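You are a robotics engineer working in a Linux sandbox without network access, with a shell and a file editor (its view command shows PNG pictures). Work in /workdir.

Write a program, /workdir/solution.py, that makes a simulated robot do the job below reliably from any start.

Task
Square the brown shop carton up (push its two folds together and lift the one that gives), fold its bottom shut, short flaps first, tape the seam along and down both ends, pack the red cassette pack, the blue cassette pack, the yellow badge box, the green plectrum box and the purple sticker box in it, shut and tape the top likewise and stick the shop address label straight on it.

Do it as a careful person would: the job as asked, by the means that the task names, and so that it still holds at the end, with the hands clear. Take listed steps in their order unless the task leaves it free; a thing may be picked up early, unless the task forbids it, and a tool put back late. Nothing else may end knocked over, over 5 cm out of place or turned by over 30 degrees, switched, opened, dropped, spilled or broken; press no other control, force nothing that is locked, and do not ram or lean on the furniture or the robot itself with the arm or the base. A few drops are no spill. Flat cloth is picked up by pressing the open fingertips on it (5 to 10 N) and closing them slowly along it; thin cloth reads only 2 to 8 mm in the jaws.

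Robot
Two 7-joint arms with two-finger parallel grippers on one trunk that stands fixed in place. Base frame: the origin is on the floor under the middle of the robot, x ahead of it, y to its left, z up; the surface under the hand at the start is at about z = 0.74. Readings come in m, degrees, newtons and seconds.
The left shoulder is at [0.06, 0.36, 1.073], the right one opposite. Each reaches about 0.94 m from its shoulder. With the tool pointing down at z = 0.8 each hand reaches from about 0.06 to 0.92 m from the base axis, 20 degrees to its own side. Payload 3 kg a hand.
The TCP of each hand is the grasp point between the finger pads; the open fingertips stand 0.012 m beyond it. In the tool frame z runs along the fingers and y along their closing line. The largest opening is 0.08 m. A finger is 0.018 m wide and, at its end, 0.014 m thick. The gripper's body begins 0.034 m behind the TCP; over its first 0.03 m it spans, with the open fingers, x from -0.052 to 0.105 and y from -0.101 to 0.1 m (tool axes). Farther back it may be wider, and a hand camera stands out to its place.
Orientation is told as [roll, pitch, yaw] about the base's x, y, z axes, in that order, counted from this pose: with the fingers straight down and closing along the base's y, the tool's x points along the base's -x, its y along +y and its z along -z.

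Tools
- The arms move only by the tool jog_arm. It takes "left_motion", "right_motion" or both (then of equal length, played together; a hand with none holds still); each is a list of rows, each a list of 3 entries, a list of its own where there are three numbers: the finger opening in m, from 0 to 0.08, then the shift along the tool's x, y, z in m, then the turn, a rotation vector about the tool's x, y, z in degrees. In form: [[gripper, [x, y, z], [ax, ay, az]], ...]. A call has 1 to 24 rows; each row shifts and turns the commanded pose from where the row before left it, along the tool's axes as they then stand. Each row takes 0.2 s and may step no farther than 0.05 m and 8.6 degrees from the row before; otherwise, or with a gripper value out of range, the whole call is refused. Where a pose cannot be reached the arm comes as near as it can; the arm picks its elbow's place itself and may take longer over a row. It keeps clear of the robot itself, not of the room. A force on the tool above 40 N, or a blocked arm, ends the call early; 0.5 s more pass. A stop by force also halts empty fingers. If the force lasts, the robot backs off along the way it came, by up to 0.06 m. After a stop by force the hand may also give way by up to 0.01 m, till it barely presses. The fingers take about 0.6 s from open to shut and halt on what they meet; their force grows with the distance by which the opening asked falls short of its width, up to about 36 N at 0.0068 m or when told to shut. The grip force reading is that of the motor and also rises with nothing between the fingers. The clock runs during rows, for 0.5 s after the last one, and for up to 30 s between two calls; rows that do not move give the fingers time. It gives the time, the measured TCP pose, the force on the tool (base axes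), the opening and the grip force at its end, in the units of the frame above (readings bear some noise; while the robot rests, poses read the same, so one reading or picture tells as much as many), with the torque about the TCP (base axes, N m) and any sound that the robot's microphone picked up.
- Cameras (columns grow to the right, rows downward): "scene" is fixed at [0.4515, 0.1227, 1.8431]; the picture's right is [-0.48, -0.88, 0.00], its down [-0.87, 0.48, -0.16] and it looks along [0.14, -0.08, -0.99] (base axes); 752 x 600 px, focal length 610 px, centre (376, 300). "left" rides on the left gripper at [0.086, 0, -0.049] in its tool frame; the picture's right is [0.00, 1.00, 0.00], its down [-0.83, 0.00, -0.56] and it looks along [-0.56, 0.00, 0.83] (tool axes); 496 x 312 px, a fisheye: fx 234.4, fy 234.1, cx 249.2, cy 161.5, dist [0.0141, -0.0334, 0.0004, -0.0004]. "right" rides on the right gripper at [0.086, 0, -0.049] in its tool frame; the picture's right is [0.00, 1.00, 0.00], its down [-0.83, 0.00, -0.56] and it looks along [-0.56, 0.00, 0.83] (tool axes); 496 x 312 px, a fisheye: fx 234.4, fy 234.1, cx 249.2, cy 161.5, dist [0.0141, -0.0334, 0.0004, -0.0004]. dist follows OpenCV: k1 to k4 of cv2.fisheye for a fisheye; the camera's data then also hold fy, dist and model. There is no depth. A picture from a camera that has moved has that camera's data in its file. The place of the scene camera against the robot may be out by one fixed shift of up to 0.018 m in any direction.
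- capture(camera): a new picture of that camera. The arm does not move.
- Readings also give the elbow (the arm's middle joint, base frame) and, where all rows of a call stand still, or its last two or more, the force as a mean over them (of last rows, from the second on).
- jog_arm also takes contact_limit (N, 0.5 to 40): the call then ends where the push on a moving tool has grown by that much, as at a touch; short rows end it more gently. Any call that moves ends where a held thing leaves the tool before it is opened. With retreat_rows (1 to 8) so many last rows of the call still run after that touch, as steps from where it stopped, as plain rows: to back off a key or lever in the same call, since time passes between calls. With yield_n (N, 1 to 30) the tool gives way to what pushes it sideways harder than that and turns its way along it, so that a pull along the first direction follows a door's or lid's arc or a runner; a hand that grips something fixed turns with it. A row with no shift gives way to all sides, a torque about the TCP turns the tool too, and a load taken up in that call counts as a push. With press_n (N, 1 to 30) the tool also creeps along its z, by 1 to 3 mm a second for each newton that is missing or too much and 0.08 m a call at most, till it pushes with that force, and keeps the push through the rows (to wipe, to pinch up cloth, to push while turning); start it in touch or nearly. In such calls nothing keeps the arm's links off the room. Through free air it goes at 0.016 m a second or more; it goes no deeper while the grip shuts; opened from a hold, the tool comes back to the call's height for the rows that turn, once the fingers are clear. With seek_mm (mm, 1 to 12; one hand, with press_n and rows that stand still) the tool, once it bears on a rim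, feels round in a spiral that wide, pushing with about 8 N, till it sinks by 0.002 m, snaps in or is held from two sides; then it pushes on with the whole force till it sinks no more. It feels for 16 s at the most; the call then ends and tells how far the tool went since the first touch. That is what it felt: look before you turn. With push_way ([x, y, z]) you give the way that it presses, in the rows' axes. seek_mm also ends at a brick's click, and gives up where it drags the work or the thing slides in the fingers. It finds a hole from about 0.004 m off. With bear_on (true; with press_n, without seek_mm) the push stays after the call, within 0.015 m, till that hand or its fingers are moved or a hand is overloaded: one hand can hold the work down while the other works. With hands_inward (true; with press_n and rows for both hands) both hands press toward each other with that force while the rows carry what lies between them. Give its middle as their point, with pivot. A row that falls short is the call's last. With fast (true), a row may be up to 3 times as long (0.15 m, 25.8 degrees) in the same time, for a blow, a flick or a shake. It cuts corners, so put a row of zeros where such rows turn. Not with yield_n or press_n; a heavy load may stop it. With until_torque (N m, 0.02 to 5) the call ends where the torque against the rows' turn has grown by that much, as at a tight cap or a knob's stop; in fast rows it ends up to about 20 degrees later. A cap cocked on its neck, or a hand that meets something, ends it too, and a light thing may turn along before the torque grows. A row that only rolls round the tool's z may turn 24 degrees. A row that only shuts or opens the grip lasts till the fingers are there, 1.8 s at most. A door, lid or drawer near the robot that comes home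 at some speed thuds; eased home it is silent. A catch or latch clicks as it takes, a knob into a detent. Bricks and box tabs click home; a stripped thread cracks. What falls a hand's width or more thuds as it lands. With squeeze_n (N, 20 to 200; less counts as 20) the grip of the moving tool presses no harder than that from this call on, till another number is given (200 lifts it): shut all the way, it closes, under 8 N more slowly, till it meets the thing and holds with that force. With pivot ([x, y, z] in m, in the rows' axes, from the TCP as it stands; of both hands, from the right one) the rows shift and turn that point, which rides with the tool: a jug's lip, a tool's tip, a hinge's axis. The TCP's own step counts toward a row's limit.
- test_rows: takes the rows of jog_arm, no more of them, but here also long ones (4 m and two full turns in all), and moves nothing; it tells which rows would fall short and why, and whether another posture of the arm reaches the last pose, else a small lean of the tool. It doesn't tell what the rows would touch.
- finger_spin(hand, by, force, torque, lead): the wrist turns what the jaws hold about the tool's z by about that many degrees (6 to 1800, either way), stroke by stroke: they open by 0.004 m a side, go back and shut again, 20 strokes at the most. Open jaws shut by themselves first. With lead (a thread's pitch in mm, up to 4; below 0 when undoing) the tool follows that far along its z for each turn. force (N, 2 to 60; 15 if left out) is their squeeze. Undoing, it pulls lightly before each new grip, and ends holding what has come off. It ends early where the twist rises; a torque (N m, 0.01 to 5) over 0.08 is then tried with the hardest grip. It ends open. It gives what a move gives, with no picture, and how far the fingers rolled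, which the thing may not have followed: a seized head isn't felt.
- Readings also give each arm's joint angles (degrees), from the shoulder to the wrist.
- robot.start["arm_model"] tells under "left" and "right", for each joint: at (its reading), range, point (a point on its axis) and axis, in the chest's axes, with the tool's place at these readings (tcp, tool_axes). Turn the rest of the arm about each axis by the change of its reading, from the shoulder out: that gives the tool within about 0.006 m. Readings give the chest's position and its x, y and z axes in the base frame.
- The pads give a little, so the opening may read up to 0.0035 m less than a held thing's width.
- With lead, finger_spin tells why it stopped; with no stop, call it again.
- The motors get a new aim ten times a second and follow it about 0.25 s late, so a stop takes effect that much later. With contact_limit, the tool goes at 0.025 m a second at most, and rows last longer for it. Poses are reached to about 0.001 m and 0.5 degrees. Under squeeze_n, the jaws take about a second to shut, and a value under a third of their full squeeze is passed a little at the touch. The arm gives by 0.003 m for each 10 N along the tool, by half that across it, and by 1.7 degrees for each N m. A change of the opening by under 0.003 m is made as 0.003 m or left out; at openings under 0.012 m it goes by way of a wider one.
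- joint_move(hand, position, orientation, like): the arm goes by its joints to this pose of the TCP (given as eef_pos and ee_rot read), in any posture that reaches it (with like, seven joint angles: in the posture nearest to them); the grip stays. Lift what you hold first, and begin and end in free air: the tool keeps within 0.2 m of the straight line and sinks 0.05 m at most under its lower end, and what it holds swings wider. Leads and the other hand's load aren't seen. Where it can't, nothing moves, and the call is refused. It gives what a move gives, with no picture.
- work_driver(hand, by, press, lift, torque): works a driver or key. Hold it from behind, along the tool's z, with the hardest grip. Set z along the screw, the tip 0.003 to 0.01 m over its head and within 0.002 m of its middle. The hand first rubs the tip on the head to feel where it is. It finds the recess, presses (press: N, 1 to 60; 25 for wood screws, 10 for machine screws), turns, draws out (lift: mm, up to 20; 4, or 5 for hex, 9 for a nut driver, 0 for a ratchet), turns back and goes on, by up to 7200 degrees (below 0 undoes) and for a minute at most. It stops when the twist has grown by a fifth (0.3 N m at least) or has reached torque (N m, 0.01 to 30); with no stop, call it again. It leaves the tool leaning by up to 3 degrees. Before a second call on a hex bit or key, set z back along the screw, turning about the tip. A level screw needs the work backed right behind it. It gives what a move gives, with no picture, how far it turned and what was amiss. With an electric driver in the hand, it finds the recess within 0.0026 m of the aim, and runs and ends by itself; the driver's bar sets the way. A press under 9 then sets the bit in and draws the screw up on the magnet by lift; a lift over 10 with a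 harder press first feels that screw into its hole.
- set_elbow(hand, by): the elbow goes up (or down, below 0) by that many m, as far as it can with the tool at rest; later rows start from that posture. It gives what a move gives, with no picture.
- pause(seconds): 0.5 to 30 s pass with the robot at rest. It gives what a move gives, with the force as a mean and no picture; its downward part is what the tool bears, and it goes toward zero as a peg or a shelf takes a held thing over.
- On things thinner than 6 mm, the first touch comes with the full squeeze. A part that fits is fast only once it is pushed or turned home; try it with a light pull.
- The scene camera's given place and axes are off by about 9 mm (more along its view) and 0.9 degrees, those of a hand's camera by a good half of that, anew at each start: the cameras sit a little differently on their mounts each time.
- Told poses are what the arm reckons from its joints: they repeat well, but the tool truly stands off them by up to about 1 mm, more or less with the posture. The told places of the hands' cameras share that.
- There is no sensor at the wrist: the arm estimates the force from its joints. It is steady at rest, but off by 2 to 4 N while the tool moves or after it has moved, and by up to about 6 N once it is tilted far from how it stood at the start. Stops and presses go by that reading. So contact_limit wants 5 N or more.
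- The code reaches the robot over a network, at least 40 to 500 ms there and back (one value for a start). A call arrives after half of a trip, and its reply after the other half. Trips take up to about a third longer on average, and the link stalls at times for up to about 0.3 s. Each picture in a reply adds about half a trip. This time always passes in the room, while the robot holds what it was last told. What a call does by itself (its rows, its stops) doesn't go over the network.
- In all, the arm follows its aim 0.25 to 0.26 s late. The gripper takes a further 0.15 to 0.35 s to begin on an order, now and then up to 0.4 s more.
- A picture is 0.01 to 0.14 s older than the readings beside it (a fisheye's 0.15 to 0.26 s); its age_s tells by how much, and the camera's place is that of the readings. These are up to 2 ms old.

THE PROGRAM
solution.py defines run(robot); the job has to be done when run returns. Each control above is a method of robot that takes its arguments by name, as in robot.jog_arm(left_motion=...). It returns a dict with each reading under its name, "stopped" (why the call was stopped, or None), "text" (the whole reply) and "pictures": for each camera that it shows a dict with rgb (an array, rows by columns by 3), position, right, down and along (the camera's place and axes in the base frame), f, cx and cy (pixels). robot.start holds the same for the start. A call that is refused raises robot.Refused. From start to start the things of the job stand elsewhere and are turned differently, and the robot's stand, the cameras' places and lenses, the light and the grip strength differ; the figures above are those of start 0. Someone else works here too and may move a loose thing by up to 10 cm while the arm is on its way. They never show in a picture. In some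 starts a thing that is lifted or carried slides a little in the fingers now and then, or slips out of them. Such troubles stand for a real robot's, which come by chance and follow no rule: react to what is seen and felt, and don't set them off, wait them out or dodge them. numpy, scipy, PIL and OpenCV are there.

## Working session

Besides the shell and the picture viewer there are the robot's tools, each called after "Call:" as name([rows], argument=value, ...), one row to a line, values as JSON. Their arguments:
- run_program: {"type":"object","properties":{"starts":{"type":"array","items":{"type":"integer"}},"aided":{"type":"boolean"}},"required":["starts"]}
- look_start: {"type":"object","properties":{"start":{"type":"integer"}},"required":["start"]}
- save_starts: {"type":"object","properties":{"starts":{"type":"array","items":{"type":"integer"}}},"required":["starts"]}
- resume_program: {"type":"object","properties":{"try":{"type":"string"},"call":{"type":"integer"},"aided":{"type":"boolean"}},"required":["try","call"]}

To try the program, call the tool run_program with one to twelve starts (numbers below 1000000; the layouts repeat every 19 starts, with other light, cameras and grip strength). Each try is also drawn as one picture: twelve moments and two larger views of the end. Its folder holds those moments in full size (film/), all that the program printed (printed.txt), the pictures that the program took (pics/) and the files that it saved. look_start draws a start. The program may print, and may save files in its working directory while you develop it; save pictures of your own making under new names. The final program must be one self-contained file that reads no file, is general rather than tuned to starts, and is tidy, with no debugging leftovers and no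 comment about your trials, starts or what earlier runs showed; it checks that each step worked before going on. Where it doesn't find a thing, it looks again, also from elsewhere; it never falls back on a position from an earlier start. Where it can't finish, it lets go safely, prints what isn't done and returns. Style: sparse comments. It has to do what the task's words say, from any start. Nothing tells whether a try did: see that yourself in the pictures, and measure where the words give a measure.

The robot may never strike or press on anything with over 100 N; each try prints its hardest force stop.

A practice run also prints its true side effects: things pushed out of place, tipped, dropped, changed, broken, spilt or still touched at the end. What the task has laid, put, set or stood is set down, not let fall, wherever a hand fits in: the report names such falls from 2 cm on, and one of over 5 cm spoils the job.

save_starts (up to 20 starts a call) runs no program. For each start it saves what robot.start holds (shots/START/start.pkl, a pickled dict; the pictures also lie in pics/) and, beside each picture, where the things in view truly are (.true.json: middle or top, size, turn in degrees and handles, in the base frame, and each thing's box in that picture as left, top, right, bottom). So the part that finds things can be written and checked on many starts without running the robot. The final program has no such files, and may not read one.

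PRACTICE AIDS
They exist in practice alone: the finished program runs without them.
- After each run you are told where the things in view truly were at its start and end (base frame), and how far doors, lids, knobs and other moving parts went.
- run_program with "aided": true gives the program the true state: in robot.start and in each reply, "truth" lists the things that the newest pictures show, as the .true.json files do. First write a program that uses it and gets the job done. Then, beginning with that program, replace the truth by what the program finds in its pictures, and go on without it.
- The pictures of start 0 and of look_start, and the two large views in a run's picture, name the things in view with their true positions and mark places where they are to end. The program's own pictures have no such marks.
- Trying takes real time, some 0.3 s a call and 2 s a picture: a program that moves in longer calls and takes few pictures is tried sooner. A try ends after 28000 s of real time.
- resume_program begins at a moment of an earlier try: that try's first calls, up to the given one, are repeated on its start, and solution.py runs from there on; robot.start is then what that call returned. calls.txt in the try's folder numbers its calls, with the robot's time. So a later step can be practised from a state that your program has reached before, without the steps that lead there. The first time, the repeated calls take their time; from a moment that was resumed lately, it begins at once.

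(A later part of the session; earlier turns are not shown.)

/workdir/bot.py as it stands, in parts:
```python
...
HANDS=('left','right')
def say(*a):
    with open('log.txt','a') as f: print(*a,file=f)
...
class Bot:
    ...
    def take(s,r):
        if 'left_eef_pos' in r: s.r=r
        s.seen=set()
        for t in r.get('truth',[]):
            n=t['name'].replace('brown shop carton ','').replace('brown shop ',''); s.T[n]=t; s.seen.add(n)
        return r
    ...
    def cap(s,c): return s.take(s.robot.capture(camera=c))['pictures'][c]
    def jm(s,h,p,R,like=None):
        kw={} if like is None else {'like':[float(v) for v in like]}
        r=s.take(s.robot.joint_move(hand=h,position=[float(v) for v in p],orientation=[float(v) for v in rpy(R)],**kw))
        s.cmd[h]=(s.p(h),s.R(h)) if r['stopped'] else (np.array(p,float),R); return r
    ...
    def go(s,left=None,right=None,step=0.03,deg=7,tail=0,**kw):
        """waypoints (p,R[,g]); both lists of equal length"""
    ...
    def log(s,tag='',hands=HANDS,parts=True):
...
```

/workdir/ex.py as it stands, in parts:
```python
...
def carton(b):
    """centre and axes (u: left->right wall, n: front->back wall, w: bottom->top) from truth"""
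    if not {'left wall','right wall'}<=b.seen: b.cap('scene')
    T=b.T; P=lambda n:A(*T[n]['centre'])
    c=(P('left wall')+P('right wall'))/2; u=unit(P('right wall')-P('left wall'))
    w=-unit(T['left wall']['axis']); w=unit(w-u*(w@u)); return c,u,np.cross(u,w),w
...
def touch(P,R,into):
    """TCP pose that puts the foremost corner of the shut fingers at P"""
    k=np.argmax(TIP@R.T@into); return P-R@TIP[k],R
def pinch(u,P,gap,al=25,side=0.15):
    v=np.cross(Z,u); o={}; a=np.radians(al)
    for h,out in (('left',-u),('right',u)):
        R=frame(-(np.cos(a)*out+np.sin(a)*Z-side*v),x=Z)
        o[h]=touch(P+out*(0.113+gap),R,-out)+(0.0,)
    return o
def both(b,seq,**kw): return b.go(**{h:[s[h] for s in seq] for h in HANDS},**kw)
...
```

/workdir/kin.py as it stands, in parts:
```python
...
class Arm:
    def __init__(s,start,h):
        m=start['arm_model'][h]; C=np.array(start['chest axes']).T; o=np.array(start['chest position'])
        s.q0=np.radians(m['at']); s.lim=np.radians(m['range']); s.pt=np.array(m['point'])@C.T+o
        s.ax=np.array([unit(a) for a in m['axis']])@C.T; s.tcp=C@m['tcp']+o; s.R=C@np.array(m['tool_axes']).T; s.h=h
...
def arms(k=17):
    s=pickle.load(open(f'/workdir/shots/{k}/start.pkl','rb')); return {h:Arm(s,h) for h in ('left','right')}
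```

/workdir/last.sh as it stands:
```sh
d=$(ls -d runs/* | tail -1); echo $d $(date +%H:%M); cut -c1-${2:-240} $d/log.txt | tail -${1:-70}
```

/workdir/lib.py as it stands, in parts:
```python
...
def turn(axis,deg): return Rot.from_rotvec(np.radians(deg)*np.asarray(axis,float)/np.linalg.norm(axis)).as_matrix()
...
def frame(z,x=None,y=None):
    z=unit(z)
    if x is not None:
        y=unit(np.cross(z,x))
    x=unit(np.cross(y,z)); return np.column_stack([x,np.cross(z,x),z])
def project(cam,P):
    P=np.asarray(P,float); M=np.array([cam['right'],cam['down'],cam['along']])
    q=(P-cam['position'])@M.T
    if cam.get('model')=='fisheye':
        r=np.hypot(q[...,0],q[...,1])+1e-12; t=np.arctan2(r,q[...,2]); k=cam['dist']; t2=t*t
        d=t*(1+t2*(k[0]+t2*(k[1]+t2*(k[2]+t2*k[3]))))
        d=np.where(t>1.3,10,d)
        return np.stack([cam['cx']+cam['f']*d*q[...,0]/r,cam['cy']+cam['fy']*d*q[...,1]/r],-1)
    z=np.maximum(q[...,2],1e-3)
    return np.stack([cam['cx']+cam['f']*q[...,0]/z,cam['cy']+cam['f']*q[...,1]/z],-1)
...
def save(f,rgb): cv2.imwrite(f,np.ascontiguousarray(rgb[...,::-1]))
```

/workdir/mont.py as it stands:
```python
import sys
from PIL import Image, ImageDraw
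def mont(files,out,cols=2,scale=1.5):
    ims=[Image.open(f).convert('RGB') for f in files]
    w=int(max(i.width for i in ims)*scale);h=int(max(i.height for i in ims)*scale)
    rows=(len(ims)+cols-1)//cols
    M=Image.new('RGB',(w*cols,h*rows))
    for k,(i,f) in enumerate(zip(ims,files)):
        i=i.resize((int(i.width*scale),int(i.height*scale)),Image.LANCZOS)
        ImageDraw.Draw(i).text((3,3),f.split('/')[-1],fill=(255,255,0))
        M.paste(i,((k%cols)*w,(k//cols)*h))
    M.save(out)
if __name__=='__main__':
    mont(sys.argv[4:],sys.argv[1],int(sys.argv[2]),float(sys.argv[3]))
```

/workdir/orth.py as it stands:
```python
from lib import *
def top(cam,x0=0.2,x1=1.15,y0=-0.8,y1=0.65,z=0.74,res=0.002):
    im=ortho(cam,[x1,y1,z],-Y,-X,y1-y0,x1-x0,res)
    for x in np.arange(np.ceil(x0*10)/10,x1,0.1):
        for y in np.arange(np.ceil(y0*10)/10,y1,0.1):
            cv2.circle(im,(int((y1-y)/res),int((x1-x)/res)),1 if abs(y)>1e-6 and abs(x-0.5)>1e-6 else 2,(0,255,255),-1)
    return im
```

View /workdir/v/a.png

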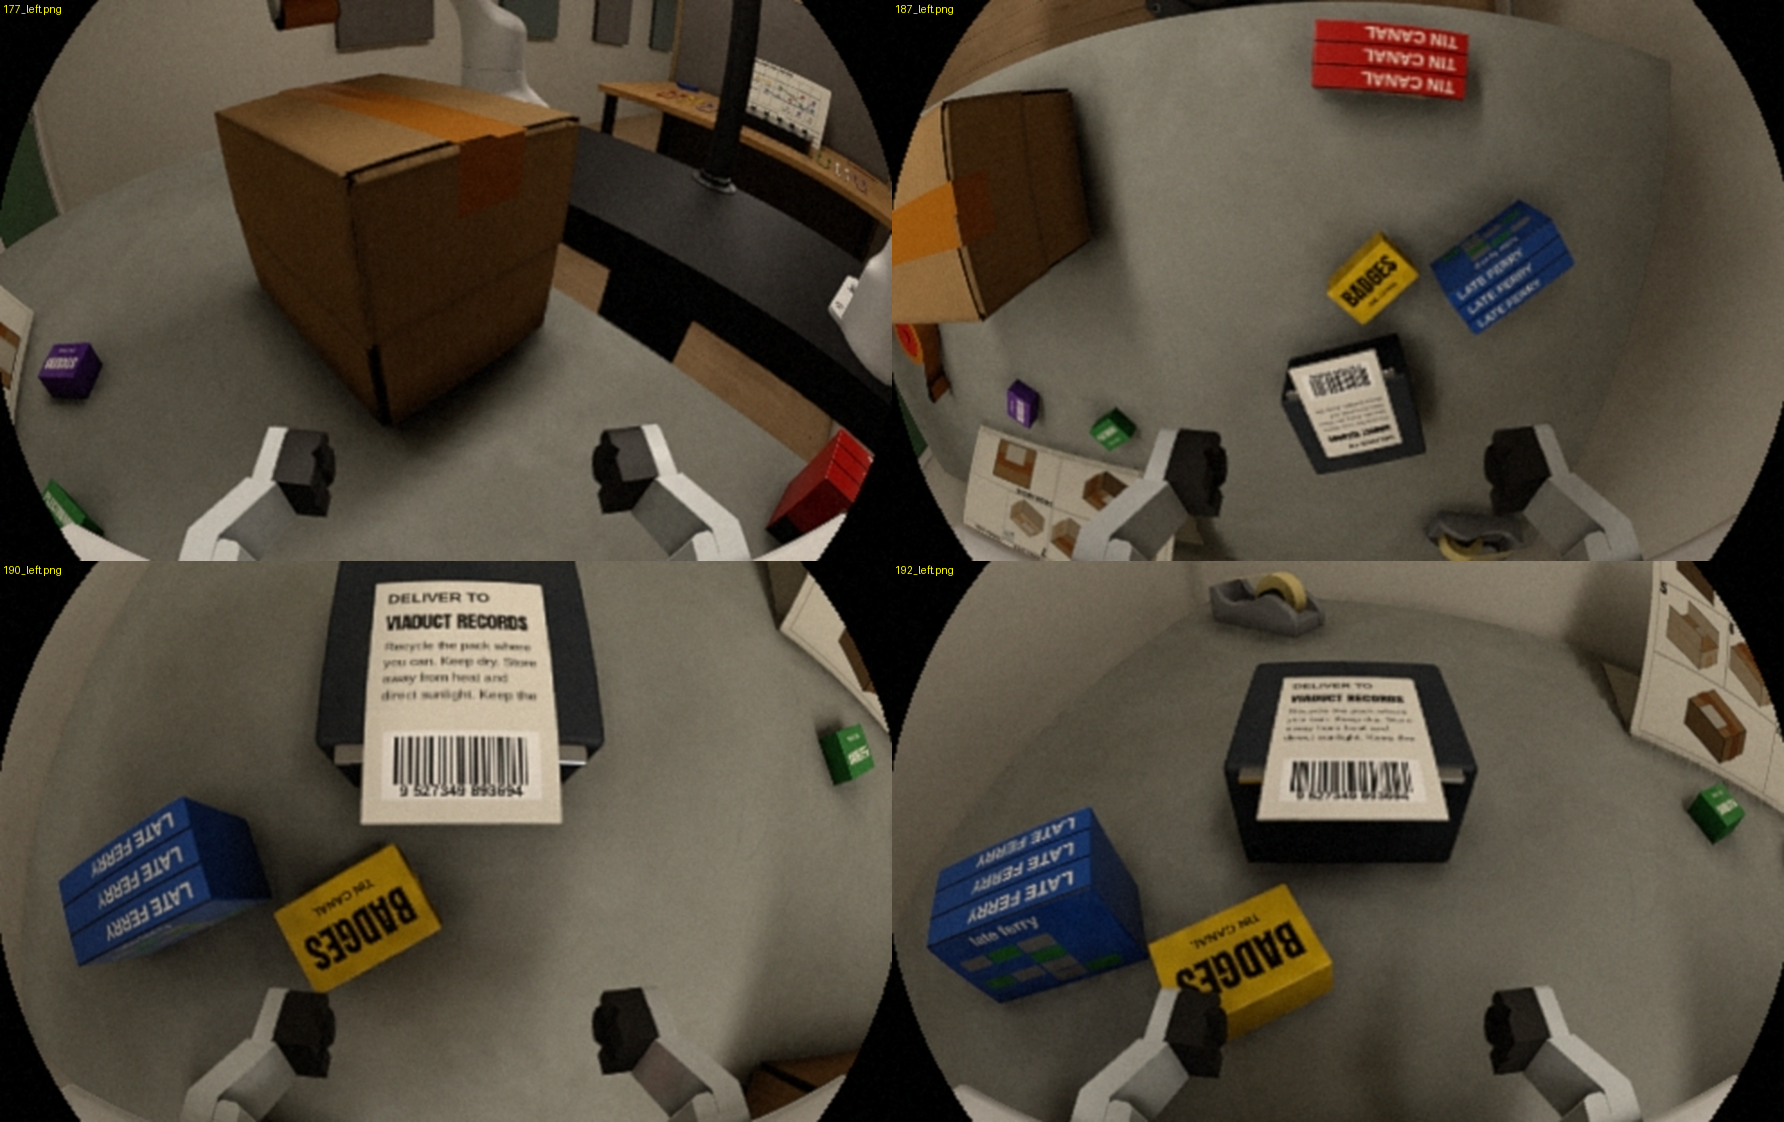

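```bash
cd /workdir; cat runs/045_start17/calls.txt | tail -16; python3 mont.py v/a.png 4 0.62 $(for k in 17 0 1 3 4 7 8 9 11 12 13 15; do echo shots/$k/pics/000_scene.png; done); ls shots/0/pics
```

```text
136 256.9 s capture
137 262.6 s joint_move
138 265.0 s jog_arm
139 267.2 s jog_arm
140 268.8 s jog_arm
141 270.8 s jog_arm
142 270.9 s capture
143 272.9 s jog_arm
144 275.1 s joint_move
145 275.1 s capture
146 280.7 s jog_arm
147 280.8 s capture
148 282.4 s jog_arm
149 282.5 s capture
150 284.2 s jog_arm
151 290.5 s jog_arm
000_left.json
000_left.png
000_left.true.json
000_right.json
000_right.png
000_right.true.json
000_scene.json
000_scene.png
000_scene.true.json
```

View /workdir/v/a.png

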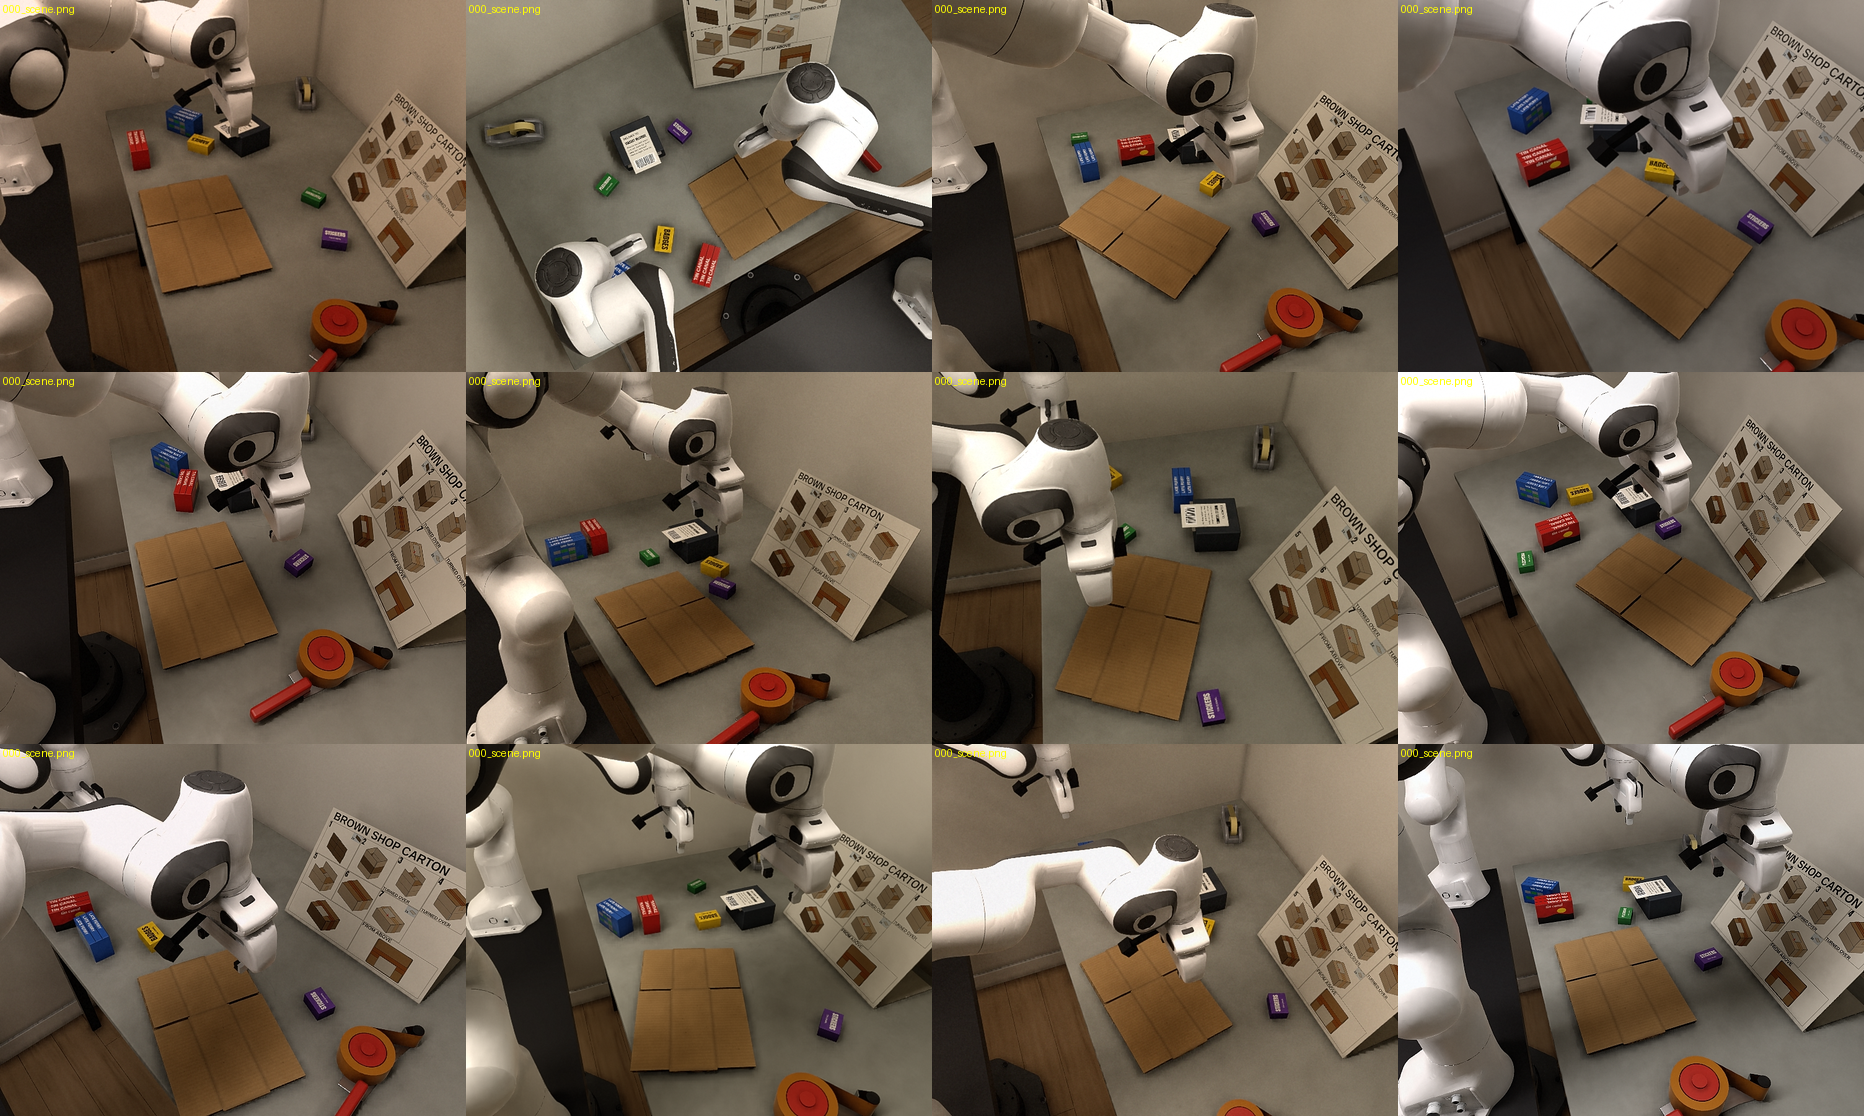

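```bash
cd /workdir; cat > t1.py <<'E'
from lib import *
from orth import top
ims=[]
for k in range(19):
    s=pickle.load(open(f'shots/{k}/start.pkl','rb'))
    a=top(s['pictures']['left'],x0=0.15,x1=1.05,y0=0.2,y1=0.9,res=0.003)
    b=top(s['pictures']['scene'],x0=0.15,x1=1.05,y0=0.2,y1=0.9,res=0.003)
    im=a.copy(); cv2.putText(im,str(k),(5,20),0,0.7,(255,255,0),2); ims.append(im)
    print(k,np.round(s['left_eef_pos'],2),np.round(s['right_eef_pos'],2),np.round(s['chest position'],3),np.round(s['pictures']['scene']['position'],2))
s=pickle.load(open('shots/3/start.pkl','rb'))['pictures']['scene']['rgb'][230:380,540:690]
ims.append(cv2.resize(s,ims[0].shape[1::-1],interpolation=cv2.INTER_CUBIC))
s=pickle.load(open('shots/0/start.pkl','rb'))['pictures']['scene']['rgb'][20:140,470:580]
ims.append(cv2.resize(s,ims[0].shape[1::-1],interpolation=cv2.INTER_CUBIC))
save('v/a.png',np.vstack([np.hstack(ims[i:i+7]) for i in (0,7,14)]))
E
python3 t1.py
```

```text
0 [0.52 0.33 1.  ] [ 0.59 -0.13  1.02] [-0.    -0.     1.073] [0.45 0.12 1.84]
1 [0.53 0.35 1.11] [ 0.58 -0.23  1.04] [0.    0.    1.073] [ 0.28 -0.71  1.49]
2 [0.52 0.34 1.03] [ 0.67 -0.14  1.07] [ 0.    -0.     1.073] [ 0.54 -0.58  1.57]
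3 [0.6  0.24 1.06] [ 0.5  -0.23  1.07] [-0.    -0.     1.073] [ 0.25 -0.59  1.5 ]
4 [0.6  0.24 1.03] [ 0.6  -0.23  1.  ] [-0.    -0.     1.073] [ 0.38 -0.7   1.52]
5 [0.5  0.24 1.01] [ 0.58 -0.35  1.03] [0.    0.    1.073] [-0.14 -1.2   1.94]
6 [0.56 0.28 1.1 ] [ 0.62 -0.12  1.09] [ 0.    -0.     1.073] [ 0.14 -0.77  1.43]
7 [0.52 0.17 1.05] [ 0.5  -0.24  1.03] [ 0.    -0.     1.073] [-0.03 -1.11  1.56]
8 [0.53 0.19 1.01] [ 0.58 -0.19  1.01] [-0.    -0.     1.073] [ 0.63 -0.66  1.62]
9 [0.55 0.12 1.07] [ 0.58 -0.29  1.09] [ 0.    -0.     1.073] [ 0.15 -0.95  1.76]
10 [0.55 0.18 1.03] [ 0.48 -0.27  1.02] [ 0.    -0.     1.073] [ 0.23 -0.84  1.87]
11 [0.59 0.22 1.04] [ 0.57 -0.28  1.07] [-0.    -0.     1.073] [ 0.28 -0.64  1.59]
12 [0.52 0.16 1.01] [ 0.59 -0.24  1.09] [-0.    -0.     1.073] [ 0.22 -0.72  1.45]
13 [0.52 0.31 1.08] [ 0.61 -0.26  1.09] [0.    0.    1.073] [ 0.37 -0.82  1.91]
14 [0.43 0.35 1.07] [ 0.61 -0.1   1.09] [ 0.    -0.     1.073] [ 0.13 -0.87  1.66]
15 [0.55 0.16 1.03] [ 0.59 -0.34  1.08] [ 0.    -0.     1.073] [ 0.21 -0.82  1.46]
16 [0.45 0.27 1.1 ] [ 0.64 -0.13  1.02] [ 0.    -0.     1.073] [ 0.19 -0.98  1.66]
17 [0.44 0.3  1.05] [ 0.54 -0.04  1.07] [-0.    -0.     1.073] [ 0.25 -0.93  1.65]
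18 [0.56 0.2  1.02] [ 0.54 -0.34  1.05] [0.    0.    1.073] [-0.2  -1.17  1.82]
```

View /workdir/v/a.png

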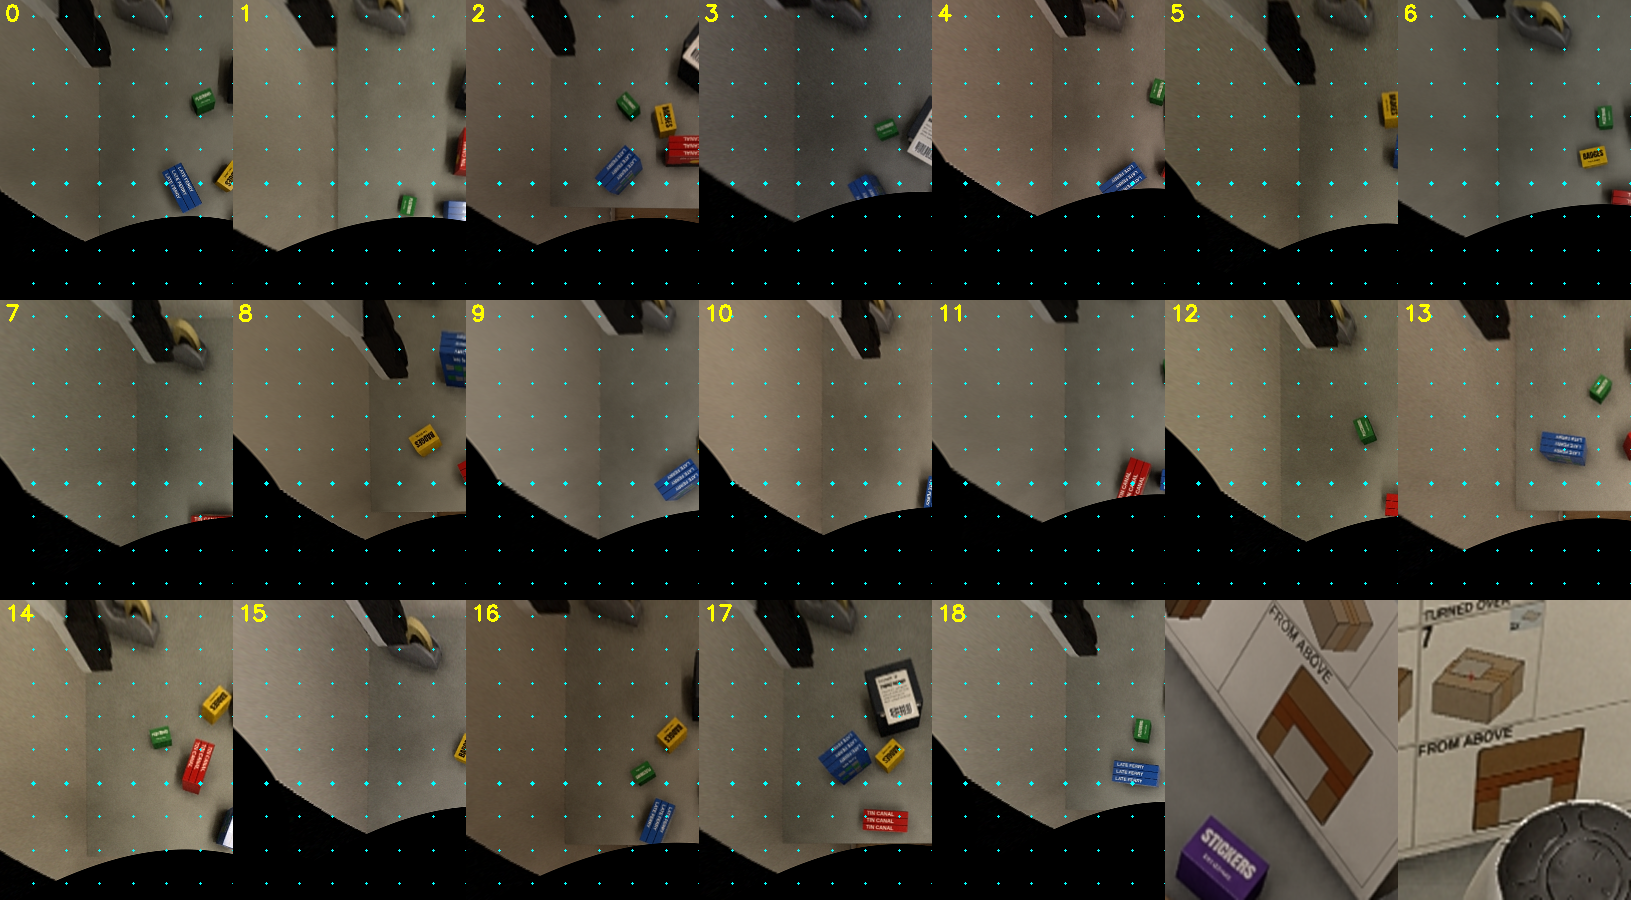

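```bash
cd /workdir
cat > solution.py <<'E'
import sys; sys.path.insert(0,'/workdir')
from ex import *
def run(robot):
    b=Bot(robot); b.g['right']=0.04
    c=A(0.459,-0.0795,0.869); a=np.radians(-87); u=A(np.cos(a),np.sin(a),0); v=np.cross(Z,u)
    def hands(P,roll,gap):
        M=turn(u,-roll)
        return {h:(P+M@(p-P),M@R,g) for h,(p,R,g) in pinch(u,P,gap,side=0.1).items()}
    def J(): say('   ',b.r['left_joint angles'],b.r['left_elbow'],b.r['right_joint angles'])
    def flip(c0,off,r0,r1,c1):
        both(b,[hands(c0+off,r0,0.03)]); both(b,[hands(c0+off,r0,-0.003)],step=0.004,tail=2); b.log('sq',parts=False); J()
        seq=[hands(c0+off+0.02*Z,r0,-0.003)]
        for t in np.linspace(0,1,13):
            C=c0+(c1-c0)*t+Z*(0.02+0.04*np.sin(np.pi*t)); seq.append(hands(C+turn(u,-(r1-r0)*t)@off,r0+(r1-r0)*t,-0.003))
        both(b,seq,step=0.012,deg=4); b.log('turned',parts=False); J()
        P=c1+turn(u,r0-r1)@off
        both(b,[hands(P+0.001*Z,r1,-0.003)],step=0.005,tail=2); b.log('down',parts=False)
        both(b,[hands(P+0.001*Z,r1,0.03)],step=0.008); b.cap('scene'); say(np.round(carton(b),3).tolist())
    b.go(left=(b.cmd['left'][0]+0.15*Z+0.05*Y,None,0.0))
    H=hands(c+0.15*Z,0,0.06)
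    for h in HANDS: b.jm(h,*H[h][:2]); J()
    both(b,[hands(c+0.1*Z,75,0.04)]); J()
    cl=A(c[0],c[1],0.823)
    flip(c,0.01*Z,75,-15,cl)
    both(b,[hands(cl+0.05*Z,-15,0.03),hands(cl+0.06*Z,75,0.03)])
    cu=A(c[0],c[1],0.7905)
    flip(cl,0.05*Z+0.02*v,75,-15,cu)
    both(b,[hands(cu+0.2*Z,0,0.05)]); b.cap('scene'); b.log('end')
    # short flaps outward
    c,_,_,_=carton(b)
    def inner(h,ang,up=0,gap=0,r=0.062):
        out=u if h=='right' else -u; a=np.radians(ang); nn=-out*np.cos(a)+Z*np.sin(a)
        R=frame(-Z-out*np.interp(ang,[0,60,110],[0.1,0.1,-0.3]),x=out)
        P=c+0.11*out+0.044*Z+r*(Z*np.cos(a)+out*np.sin(a))+gap*nn
        p,R=touch(P,R,-nn); return p+up*Z,R,0.0
    two=lambda *a,**k:{h:inner(h,*a,**k) for h in HANDS}
    both(b,[two(0,0.1,0.01)]); J(); both(b,[two(0,0,0.01)])
    for a0,a1 in [(0,30),(30,60),(60,90),(90,105)]:
        both(b,[two(x) for x in np.linspace(a0,a1,5)],step=0.008,tail=2); b.cap('scene'); b.log(f'a{a1}')
    both(b,[two(x) for x in np.linspace(105,40,8)]+[two(40,0.1)],step=0.012); b.cap('scene'); b.log('rel')
E
```

```text
(no output)
```

Call:
resume_program(try="045_start17", call=142, aided=true)

```text
start 17: the program crashed; ended at 318 s after 22 calls; force stops 0; side effects: none; picture: runs/046_start17/film.png
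truly, at the start (base frame, m): brown shop carton middle [0.472, 0.066, 0.742], turned -92.0 degrees; red cassette pack middle [0.381, 0.33, 0.775], turned -93.0 degrees; brown shop carton inside top [0.43, 0.068, 0.823], turned -92.0 degrees; blue cassette pack middle [0.549, 0.438, 0.775], turned 129.0 degrees; yellow badge box middle [0.57, 0.323, 0.757], turned 136.0 degrees; green plectrum box middle [0.79, -0.01, 0.753], turned 125.0 degrees; purple sticker box middle [0.768, -0.171, 0.755], turned -30.0 degrees; shop address label middle [0.677, 0.302, 0.815], turned -74.0 degrees; brown shop carton back top flap middle [0.555, -0.097, 0.751], turned to 0.0 degrees (shut 90.0, open 0.0); brown shop carton back wall middle [0.466, -0.094, 0.751], turned to 178.0 degrees (shut 90.0, open 0.0); brown shop carton right top flap middle [0.55, -0.127, 0.745], turned to -0.0 degrees (shut 90.0, open 0.0); brown shop carton right wall middle [0.465, -0.124, 0.745], turned to 2.0 degrees (shut 90.0, open 0.0); brown shop carton front top flap middle [0.561, 0.063, 0.742], turned to 0.0 degrees (shut 90.0, open 0.0); brown shop carton left top flap middle [0.558, 0.093, 0.748], turned to 0.0 degrees (shut 90.0, open 0.0); brown shop carton left wall middle [0.473, 0.096, 0.748], turned to 2.0 degrees (shut 90.0, open 0.0); brown shop carton back bottom flap middle [0.377, -0.09, 0.751], turned to 0.0 degrees (shut 90.0, open 0.0)
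truly, at the end (base frame, m): brown shop carton middle [0.388, -0.084, 0.869], turned -84.0 degrees; red cassette pack middle [0.381, 0.33, 0.775], turned -93.0 degrees; brown shop carton inside top [0.469, -0.076, 0.911], turned -84.0 degrees; blue cassette pack middle [0.549, 0.438, 0.775], turned 129.0 degrees; yellow badge box middle [0.57, 0.323, 0.757], turned 136.0 degrees; green plectrum box middle [0.79, -0.01, 0.753], turned 125.0 degrees; purple sticker box middle [0.768, -0.171, 0.755], turned -30.0 degrees; shop address label middle [0.677, 0.302, 0.815], turned -74.0 degrees; brown shop carton right bottom flap middle [0.478, -0.149, 0.913], turned to 89.9 degrees (shut 90.0, open 0.0); brown shop carton left bottom flap middle [0.461, -0.008, 0.913], turned to 89.9 degrees (shut 90.0, open 0.0); brown shop carton right wall middle [0.481, -0.19, 0.869], turned to 87.9 degrees (shut 90.0, open 0.0); brown shop carton left wall middle [0.459, 0.033, 0.869], turned to 87.9 degrees (shut 90.0, open 0.0); brown shop carton front bottom flap middle [0.428, -0.08, 0.917], turned to 90.2 degrees (shut 90.0, open 0.0); brown shop carton back bottom flap middle [0.511, -0.078, 0.917], turned to 90.2 degrees (shut 90.0, open 0.0); brown shop carton back wall middle [0.551, -0.074, 0.869], turned to 92.1 degrees (shut 90.0, open 0.0); brown shop carton right top flap middle [0.48, -0.189, 0.784], turned to 1.3 degrees (shut 90.0, open 0.0)
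truly, parts that move: brown shop carton back top flap turns from 90 (shut) to 0 (open) degrees: 0 at the start, 0 to 1.6 on the way, 1.6 at the end; brown shop carton back wall turns from 90 (shut) to 0 (open) degrees: 178 at the start, 92.1 to 178 on the way, 92.1 at the end; brown shop carton right top flap turns from 90 (shut) to 0 (open) degrees: -0 at the start, -0 to 4.3 on the way, 1.3 at the end; brown shop carton right wall turns from 90 (shut) to 0 (open) degrees: 2 at the start, 2 to 87.9 on the way, 87.9 at the end; brown shop carton front top flap turns from 90 (shut) to 0 (open) degrees: 0 at the start, 0 to 1.4 on the way, 0.6 at the end; brown shop carton left top flap turns from 90 (shut) to 0 (open) degrees: 0 at the start, 0 to 4.2 on the way, 1.3 at the end; brown shop carton left wall turns from 90 (shut) to 0 (open) degrees: 2 at the start, 2 to 87.9 on the way, 87.9 at the end; brown shop carton back bottom flap turns from 90 (shut) to 0 (open) degrees: 0 at the start, 0 to 90.2 on the way, 90.2 at the end
Traceback (most recent call last):
  File "solution.py", line 37, in run
    both(b,[two(0,0.1,0.01)]); J(); both(b,[two(0,0,0.01)])
    ~~~~^^^^^^^^^^^^^^^^^^^^^
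  File "/workdir/ex.py", line 21, in both
    def both(b,seq,**kw): return b.go(**{h:[s[h] for s in seq] for h in HANDS},**kw)
                                 ~~~~^^^^^^^^^^^^^^^^^^^^^^^^^^^^^^^^^^^^^^^^^^^^^^^
  File "/workdir/bot.py", line 64, in go
    if s.strict and e>0.012 and 'press_n' not in kw: s.log('abort'); say(s.r[h+'_joint angles']); raise Abort()
                                                                                                  ^^^^^^^^^^^^^
bot.Abort
```

```bash
cd /workdir; ./last.sh 50 260
```

```text
runs/046_start17 00:11
    [-1.7, -12.4, 19.0, 151.7, 95.2, 57.6, 45.3] [0.0688, 0.3329, 1.3979] [92.2, -59.7, -89.5, 119.8, -62.8, 75.9, -0.5]
    [-1.6, -12.5, 19.1, 151.6, 95.1, 57.4, 45.3] [0.0688, 0.3329, 1.3979] [72.8, -50.0, -80.6, 151.3, 24.4, 42.0, 71.9]
    [-4.3, 13.4, 15.7, 136.3, 74.4, 81.2, 110.4] [0.2121, 0.349, 1.362] [116.2, -30.2, -123.3, 130.5, 39.1, 82.6, 119.0]
284.9 sq |L 453,49,869 F-4,7,2 w0 |R 466,-208,868 F0,-6,-0 w0
    [-0.4, 28.9, 17.2, 130.3, 77.5, 73.5, 102.4] [0.2822, 0.3371, 1.3119] [125.9, -44.1, -129.6, 129.6, 34.8, 69.3, 116.1]
291.5 turned |L 452,49,842 F-3,8,2 w0 |R 467,-208,843 F2,-8,2 w0
    [6.4, 20.2, 19.6, 144.0, 124.2, 51.7, -5.0] [0.238, 0.3119, 1.3429] [102.9, -58.2, -108.9, 151.1, 51.1, 17.4, 18.0]
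293.3 down |L 452,49,824 F-4,9,6 w0 |R 467,-208,825 F3,-10,9 w0
[[0.476, -0.078, 0.869], [0.085, -0.996, 0.0], [0.996, 0.085, 0.0], [-0.0, 0.0, -1.0]]
302.4 sq |L 472,50,862 F-4,6,2 w0 |R 486,-207,862 F2,-5,0 w0
    [-1.4, 31.6, 17.6, 126.7, 76.0, 73.0, 103.7] [0.2928, 0.3411, 1.3009] [130.3, -45.0, -132.9, 125.4, 35.7, 70.7, 116.4]
309.1 turned |L 413,46,831 F-4,7,8 w0 |R 427,-210,831 F4,-7,9 w0
    [6.6, 19.5, 21.5, 148.9, 129.1, 53.5, -10.2] [0.2329, 0.3092, 1.3449] [103.6, -51.1, -111.0, 154.4, 66.8, 22.8, 3.2]
310.9 down |L 412,46,811 F-2,6,7 w0 |R 427,-210,812 F3,-5,5 w0
[[0.47, -0.078, 0.869], [0.098, -0.995, 0.0], [0.995, 0.098, 0.0], [-0.0, 0.0, -1.0]]
314.7 end |L 459,100,988 F-3,1,3 w0 |R 478,-257,986 F2,-0,0 w0 | BB90 FB90 LB90 LT1 LW88 RB90 RT1 RW88 in[0.469, -0.076, 0.911] -84.0
   off left 0.0058 ['right hand out of reach, approached as far as the arm can: row 12 (row 12: joint 7 at its end (1 is at the shoulder); short by 0.005 m and 7.0 degrees)']
   off right 0.013 ['right hand out of reach, approached as far as the arm can: row 12 (row 12: joint 7 at its end (1 is at the shoulder); short by 0.005 m and 7.0 degrees)']
318.3 abort |L 468,59,1036 F-0,-0,3 w0 |R 472,-220,1029 F1,-0,2 w0 | BB90 BW92 FB90 LB90 LW88 RB90 RT1 RW88 in[0.469, -0.076, 0.911] -84.0 right hand out of reach, approached as far as the arm can: row 12 (row 12: joint 7 at its end (1 is at the shoulder); sho
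[24.5, -25.3, -4.7, 159.4, 85.4, 19.7, 118.9]
```

View /workdir/runs/046_start17/film.png

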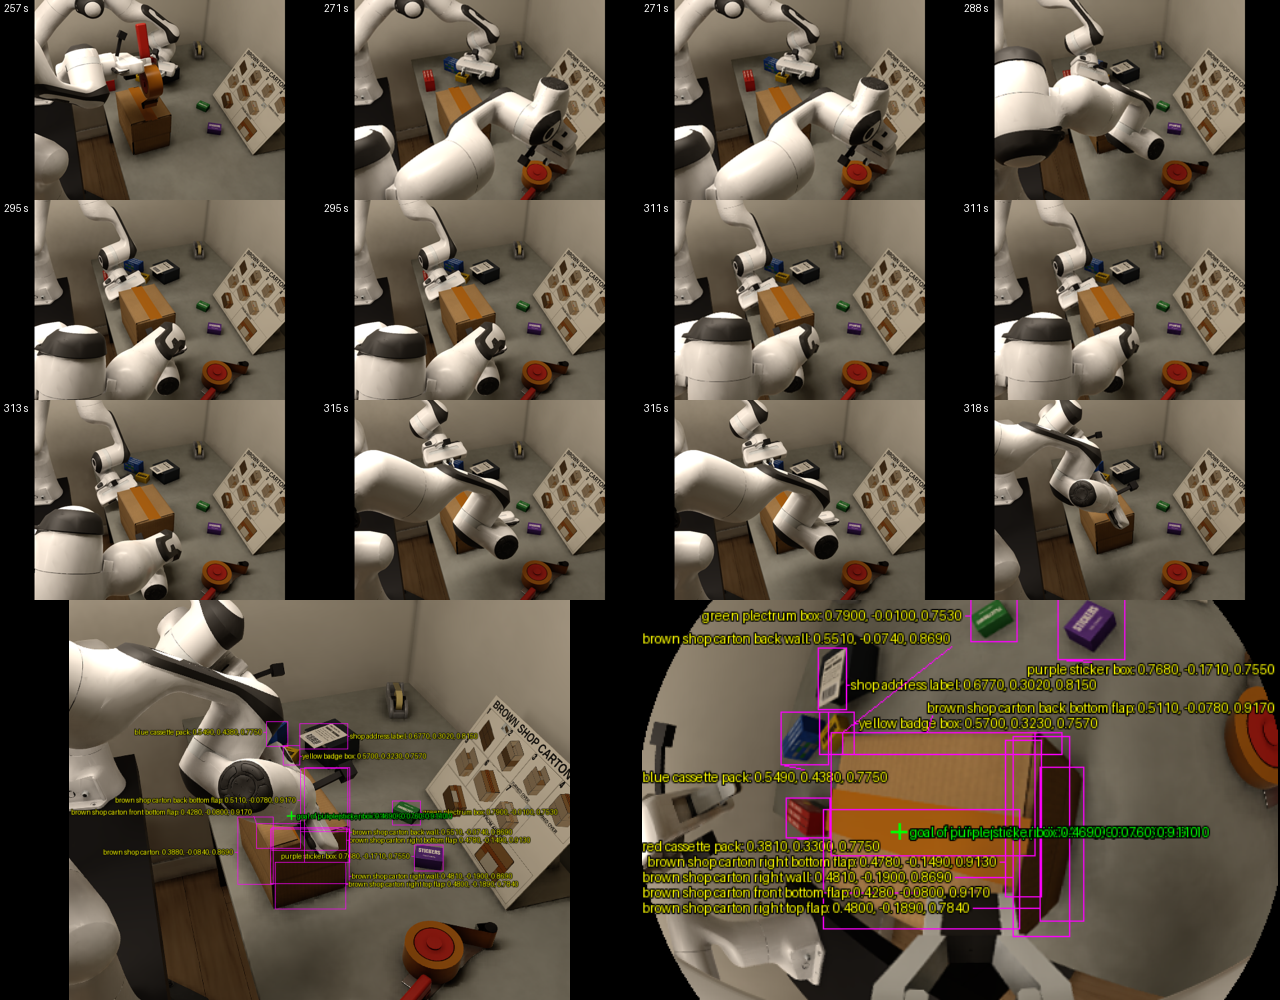

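```bash
cd /workdir; ls runs/046_start17/film runs/046_start17/pics; cat runs/022_start17/log.txt | cut -c1-200 | head -30
```

```text
runs/046_start17/film:
00_257s.png
01_271s.png
02_271s.png
03_288s.png
04_295s.png
05_295s.png
06_311s.png
07_311s.png
08_313s.png
09_315s.png
10_315s.png
11_318s.png

runs/046_start17/pics:
186_right.json
186_right.png
198_scene.json
198_scene.png
207_scene.json
207_scene.png
209_scene.json
209_scene.png
[ 0.465  -0.0755  0.824 ] [-0.0268961  -0.99963823  0.        ] [-4.97895603e-04  1.33962943e-05  9.99999876e-01] [ 9.99638111e-01 -2.68960927e-02  4.98075790e-04]
[-42.9, -24.1, 56.6, 152.5, 99.5, 74.3, 47.3]
[12.2, -18.9, -21.4, 156.8, 70.1, 65.0, 46.1]
96.6 near |L 453,56,820 F-2,2,3 w0 |R 446,-206,819 F-0,-2,2 w0 | BB0 BT0 BW89 FB0 FT0 LB0 LT0 LW91 RB0 RT0 RW91
98.2 sq |L 453,54,820 F-2,7,4 w0 |R 446,-204,820 F0,-8,2 w0
99.2 a0 |L 452,54,838 F-3,8,2 w0 |R 446,-204,839 F1,-7,2 w0
[[0.46, -0.08, 0.84], [-0.03, -1.0, 0.01], [-0.0, 0.01, 1.0], [1.0, -0.03, 0.0]]
100.8 a15 |L 454,54,874 F-4,7,2 w0 |R 446,-204,874 F0,-6,0 w0
[[0.47, -0.08, 0.87], [-0.04, -1.0, 0.01], [0.28, -0.0, 0.96], [0.96, -0.04, -0.28]]
102.3 a30 |L 455,54,900 F-4,6,1 w0 |R 447,-204,900 F1,-7,1 w0
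[[0.47, -0.08, 0.9], [-0.03, -1.0, 0.0], [0.52, -0.01, 0.85], [0.85, -0.03, -0.52]]
103.8 a45 |L 456,54,917 F-3,8,1 w0 |R 449,-204,918 F-0,-8,1 w0
[[0.47, -0.08, 0.91], [-0.03, -1.0, 0.01], [0.74, -0.01, 0.68], [0.68, -0.02, -0.74]]
105.4 a60 |L 459,53,923 F-3,7,2 w0 |R 452,-205,924 F1,-6,1 w0
[[0.47, -0.08, 0.91], [-0.03, -1.0, 0.0], [0.89, -0.03, 0.45], [0.45, -0.02, -0.89]]
106.9 a75 |L 462,54,919 F-5,7,3 w0 |R 455,-204,919 F1,-7,1 w0
[[0.46, -0.08, 0.9], [-0.03, -1.0, 0.0], [0.98, -0.03, 0.19], [0.19, -0.01, -0.98]]
110.1 a90 |L 467,54,903 F-3,7,2 w0 |R 459,-204,903 F1,-8,0 w0
[[0.46, -0.08, 0.89], [-0.03, -1.0, 0.01], [1.0, -0.03, -0.07], [-0.07, -0.01, -1.0]]
112.0 down |L 466,53,885 F-5,8,6 w0 |R 459,-205,884 F1,-6,0 w0 | BB0 BW91 FB0 FT0 LB0 LT0 LW89 RB0 RT0 RW89 in[0.467, -0.074, 0.911] -91.0
[[0.47, -0.08, 0.87], [-0.03, -1.0, 0.0], [1.0, -0.03, 0.0], [0.0, -0.0, -1.0]] [47.8, 36.8, -35.7, 123.0, 87.4, 104.4, 117.0] [11.6, 28.7, -16.3, 128.3, 65.4, 98.7, 112.1]
113.6 open |L 466,84,884 F-3,-0,2 w0 |R 458,-234,884 F1,0,2 w0 | BB0 BW91 FB0 FT0 LB0 LT0 LW89 RB0 RT0 RW89 in[0.467, -0.074, 0.911] -92.0
115.0 end |L 469,154,983 F-5,1,1 w0 |R 456,-305,984 F1,0,1 w0 | BB0 BW91 FB0 LB0 LT0 LW89 RB0 RT0 RW89 in[0.467, -0.074, 0.911] -92.0
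[[0.467, -0.076, 0.869], [-0.027, -1.0, 0.0], [1.0, -0.027, 0.0], [0.0, -0.0, -1.0]]
```

```bash
cd /workdir; cat > solution.py <<'E'
import sys; sys.path.insert(0,'/workdir')
from ex import *
def run(robot):
    b=Bot(robot); b.g['right']=0.04
    c=A(0.459,-0.0795,0.869); a=np.radians(-87); u=A(np.cos(a),np.sin(a),0); v=np.cross(Z,u)
    def hands(P,roll,gap):
        M=turn(u,-roll)
        return {h:(P+M@(p-P),M@R,g) for h,(p,R,g) in pinch(u,P,gap,side=0.0).items()}
    def J(): say('   ',b.r['left_joint angles'],b.r['left_elbow'],b.r['right_joint angles'])
    def flip(c0,off,r0,r1,c1,gap=-0.004):
        both(b,[hands(c0+off,r0,0.03)]); both(b,[hands(c0+off,r0,gap)],step=0.004,tail=2); b.log('sq',parts=False); J()
        both(b,[hands(c0+off+0.02*Z,r0,gap)])
        for t in np.linspace(0,1,7)[1:]:
            C=c0+(c1-c0)*t+Z*(0.02+0.04*np.sin(np.pi*t)); both(b,[hands(C+turn(u,-(r1-r0)*t)@off,r0+(r1-r0)*t,gap)],step=0.012,deg=4)
            b.cap('left'); b.log(f't{t:.2f}',parts=False); say('  ',b.T['left wall']['centre'],b.T['left wall']['axis'])
        P=c1+turn(u,r0-r1)@off
        both(b,[hands(P+0.001*Z,r1,gap)],step=0.005,tail=2); b.log('down',parts=False)
        both(b,[hands(P+0.001*Z,r1,0.03)],step=0.008); b.cap('scene'); say(np.round(carton(b),3).tolist())
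    b.go(left=(b.cmd['left'][0]+0.15*Z+0.05*Y,None,0.0))
    H=hands(c+0.15*Z,0,0.06)
    for h,q in zip(HANDS,([-10,-12,22,152,95,60,46],[10,-12,-22,152,70,60,46])): b.jm(h,*H[h][:2],like=q); J()
    both(b,[hands(c+0.1*Z,75,0.04)]); J()
    cl=A(c[0],c[1],0.823)
    flip(c,-0.005*Z,75,-15,cl)
    both(b,[hands(cl+0.05*Z,-15,0.03),hands(cl+0.06*Z,75,0.03)])
    cu=A(c[0],c[1],0.7905)
    flip(cl,0.04*Z+0.015*v,75,-15,cu)
    both(b,[hands(cu+0.2*Z,0,0.05)]); b.cap('scene'); b.log('end')
E
```

```text
(no output)
```

Call:
resume_program(try="045_start17", call=142, aided=true)

```text
start 17: the program ran to its end; ended at 322 s after 43 calls; force stops 0; side effects: none; picture: runs/047_start17/film.png
truly, at the start (base frame, m): brown shop carton middle [0.472, 0.066, 0.742], turned -92.0 degrees; red cassette pack middle [0.381, 0.33, 0.775], turned -93.0 degrees; brown shop carton inside top [0.43, 0.068, 0.823], turned -92.0 degrees; blue cassette pack middle [0.549, 0.438, 0.775], turned 129.0 degrees; yellow badge box middle [0.57, 0.323, 0.757], turned 136.0 degrees; green plectrum box middle [0.79, -0.01, 0.753], turned 125.0 degrees; purple sticker box middle [0.768, -0.171, 0.755], turned -30.0 degrees; shop address label middle [0.677, 0.302, 0.815], turned -74.0 degrees; brown shop carton back top flap middle [0.555, -0.097, 0.751], turned to 0.0 degrees (shut 90.0, open 0.0); brown shop carton back wall middle [0.466, -0.094, 0.751], turned to 178.0 degrees (shut 90.0, open 0.0); brown shop carton right top flap middle [0.55, -0.127, 0.745], turned to -0.0 degrees (shut 90.0, open 0.0); brown shop carton right wall middle [0.465, -0.124, 0.745], turned to 2.0 degrees (shut 90.0, open 0.0); brown shop carton front top flap middle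 [0.561, 0.063, 0.742], turned to 0.0 degrees (shut 90.0, open 0.0); brown shop carton left top flap middle [0.558, 0.093, 0.748], turned to 0.0 degrees (shut 90.0, open 0.0); brown shop carton left wall middle [0.473, 0.096, 0.748], turned to 2.0 degrees (shut 90.0, open 0.0); brown shop carton back bottom flap middle [0.377, -0.09, 0.751], turned to 0.0 degrees (shut 90.0, open 0.0)
truly, at the end (base frame, m): brown shop carton middle [0.389, -0.082, 0.869], turned -87.0 degrees; red cassette pack middle [0.381, 0.33, 0.775], turned -93.0 degrees; brown shop carton inside top [0.471, -0.078, 0.911], turned -87.0 degrees; blue cassette pack middle [0.549, 0.438, 0.775], turned 129.0 degrees; yellow badge box middle [0.57, 0.323, 0.757], turned 136.0 degrees; green plectrum box middle [0.79, -0.01, 0.753], turned 125.0 degrees; purple sticker box middle [0.768, -0.171, 0.755], turned -30.0 degrees; shop address label middle [0.677, 0.302, 0.815], turned -74.0 degrees; brown shop carton right bottom flap middle [0.476, -0.152, 0.913], turned to 89.9 degrees (shut 90.0, open 0.0); brown shop carton left bottom flap middle [0.466, -0.01, 0.913], turned to 89.9 degrees (shut 90.0, open 0.0); brown shop carton left wall middle [0.465, 0.031, 0.869], turned to 87.8 degrees (shut 90.0, open 0.0); brown shop carton right wall middle [0.477, -0.192, 0.869], turned to 87.8 degrees (shut 90.0, open 0.0); brown shop carton front bottom flap middle [0.43, -0.08, 0.917], turned to 90.2 degrees (shut 90.0, open 0.0); brown shop carton back bottom flap middle [0.512, -0.082, 0.917], turned to 90.2 degrees (shut 90.0, open 0.0); brown shop carton left top flap middle [0.465, 0.03, 0.784], turned to 1.2 degrees (shut 90.0, open 0.0); brown shop carton right top flap middle [0.477,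 -0.192, 0.784], turned to 1.3 degrees (shut 90.0, open 0.0)
truly, parts that move: brown shop carton back top flap turns from 90 (shut) to 0 (open) degrees: 0 at the start, 0 to 1.6 on the way, 1.6 at the end; brown shop carton back wall turns from 90 (shut) to 0 (open) degrees: 178 at the start, 92.2 to 178 on the way, 92.2 at the end; brown shop carton right top flap turns from 90 (shut) to 0 (open) degrees: -0 at the start, -0 to 4.8 on the way, 1.3 at the end; brown shop carton right wall turns from 90 (shut) to 0 (open) degrees: 2 at the start, 2 to 87.8 on the way, 87.8 at the end; brown shop carton front top flap turns from 90 (shut) to 0 (open) degrees: 0 at the start, 0 to 1.6 on the way, 0.6 at the end; brown shop carton left top flap turns from 90 (shut) to 0 (open) degrees: 0 at the start, 0 to 4.7 on the way, 1.2 at the end; brown shop carton left wall turns from 90 (shut) to 0 (open) degrees: 2 at the start, 2 to 87.8 on the way, 87.8 at the end; brown shop carton back bottom flap turns from 90 (shut) to 0 (open) degrees: 0 at the start, 0 to 90.2 on the way, 90.2 at the end
```

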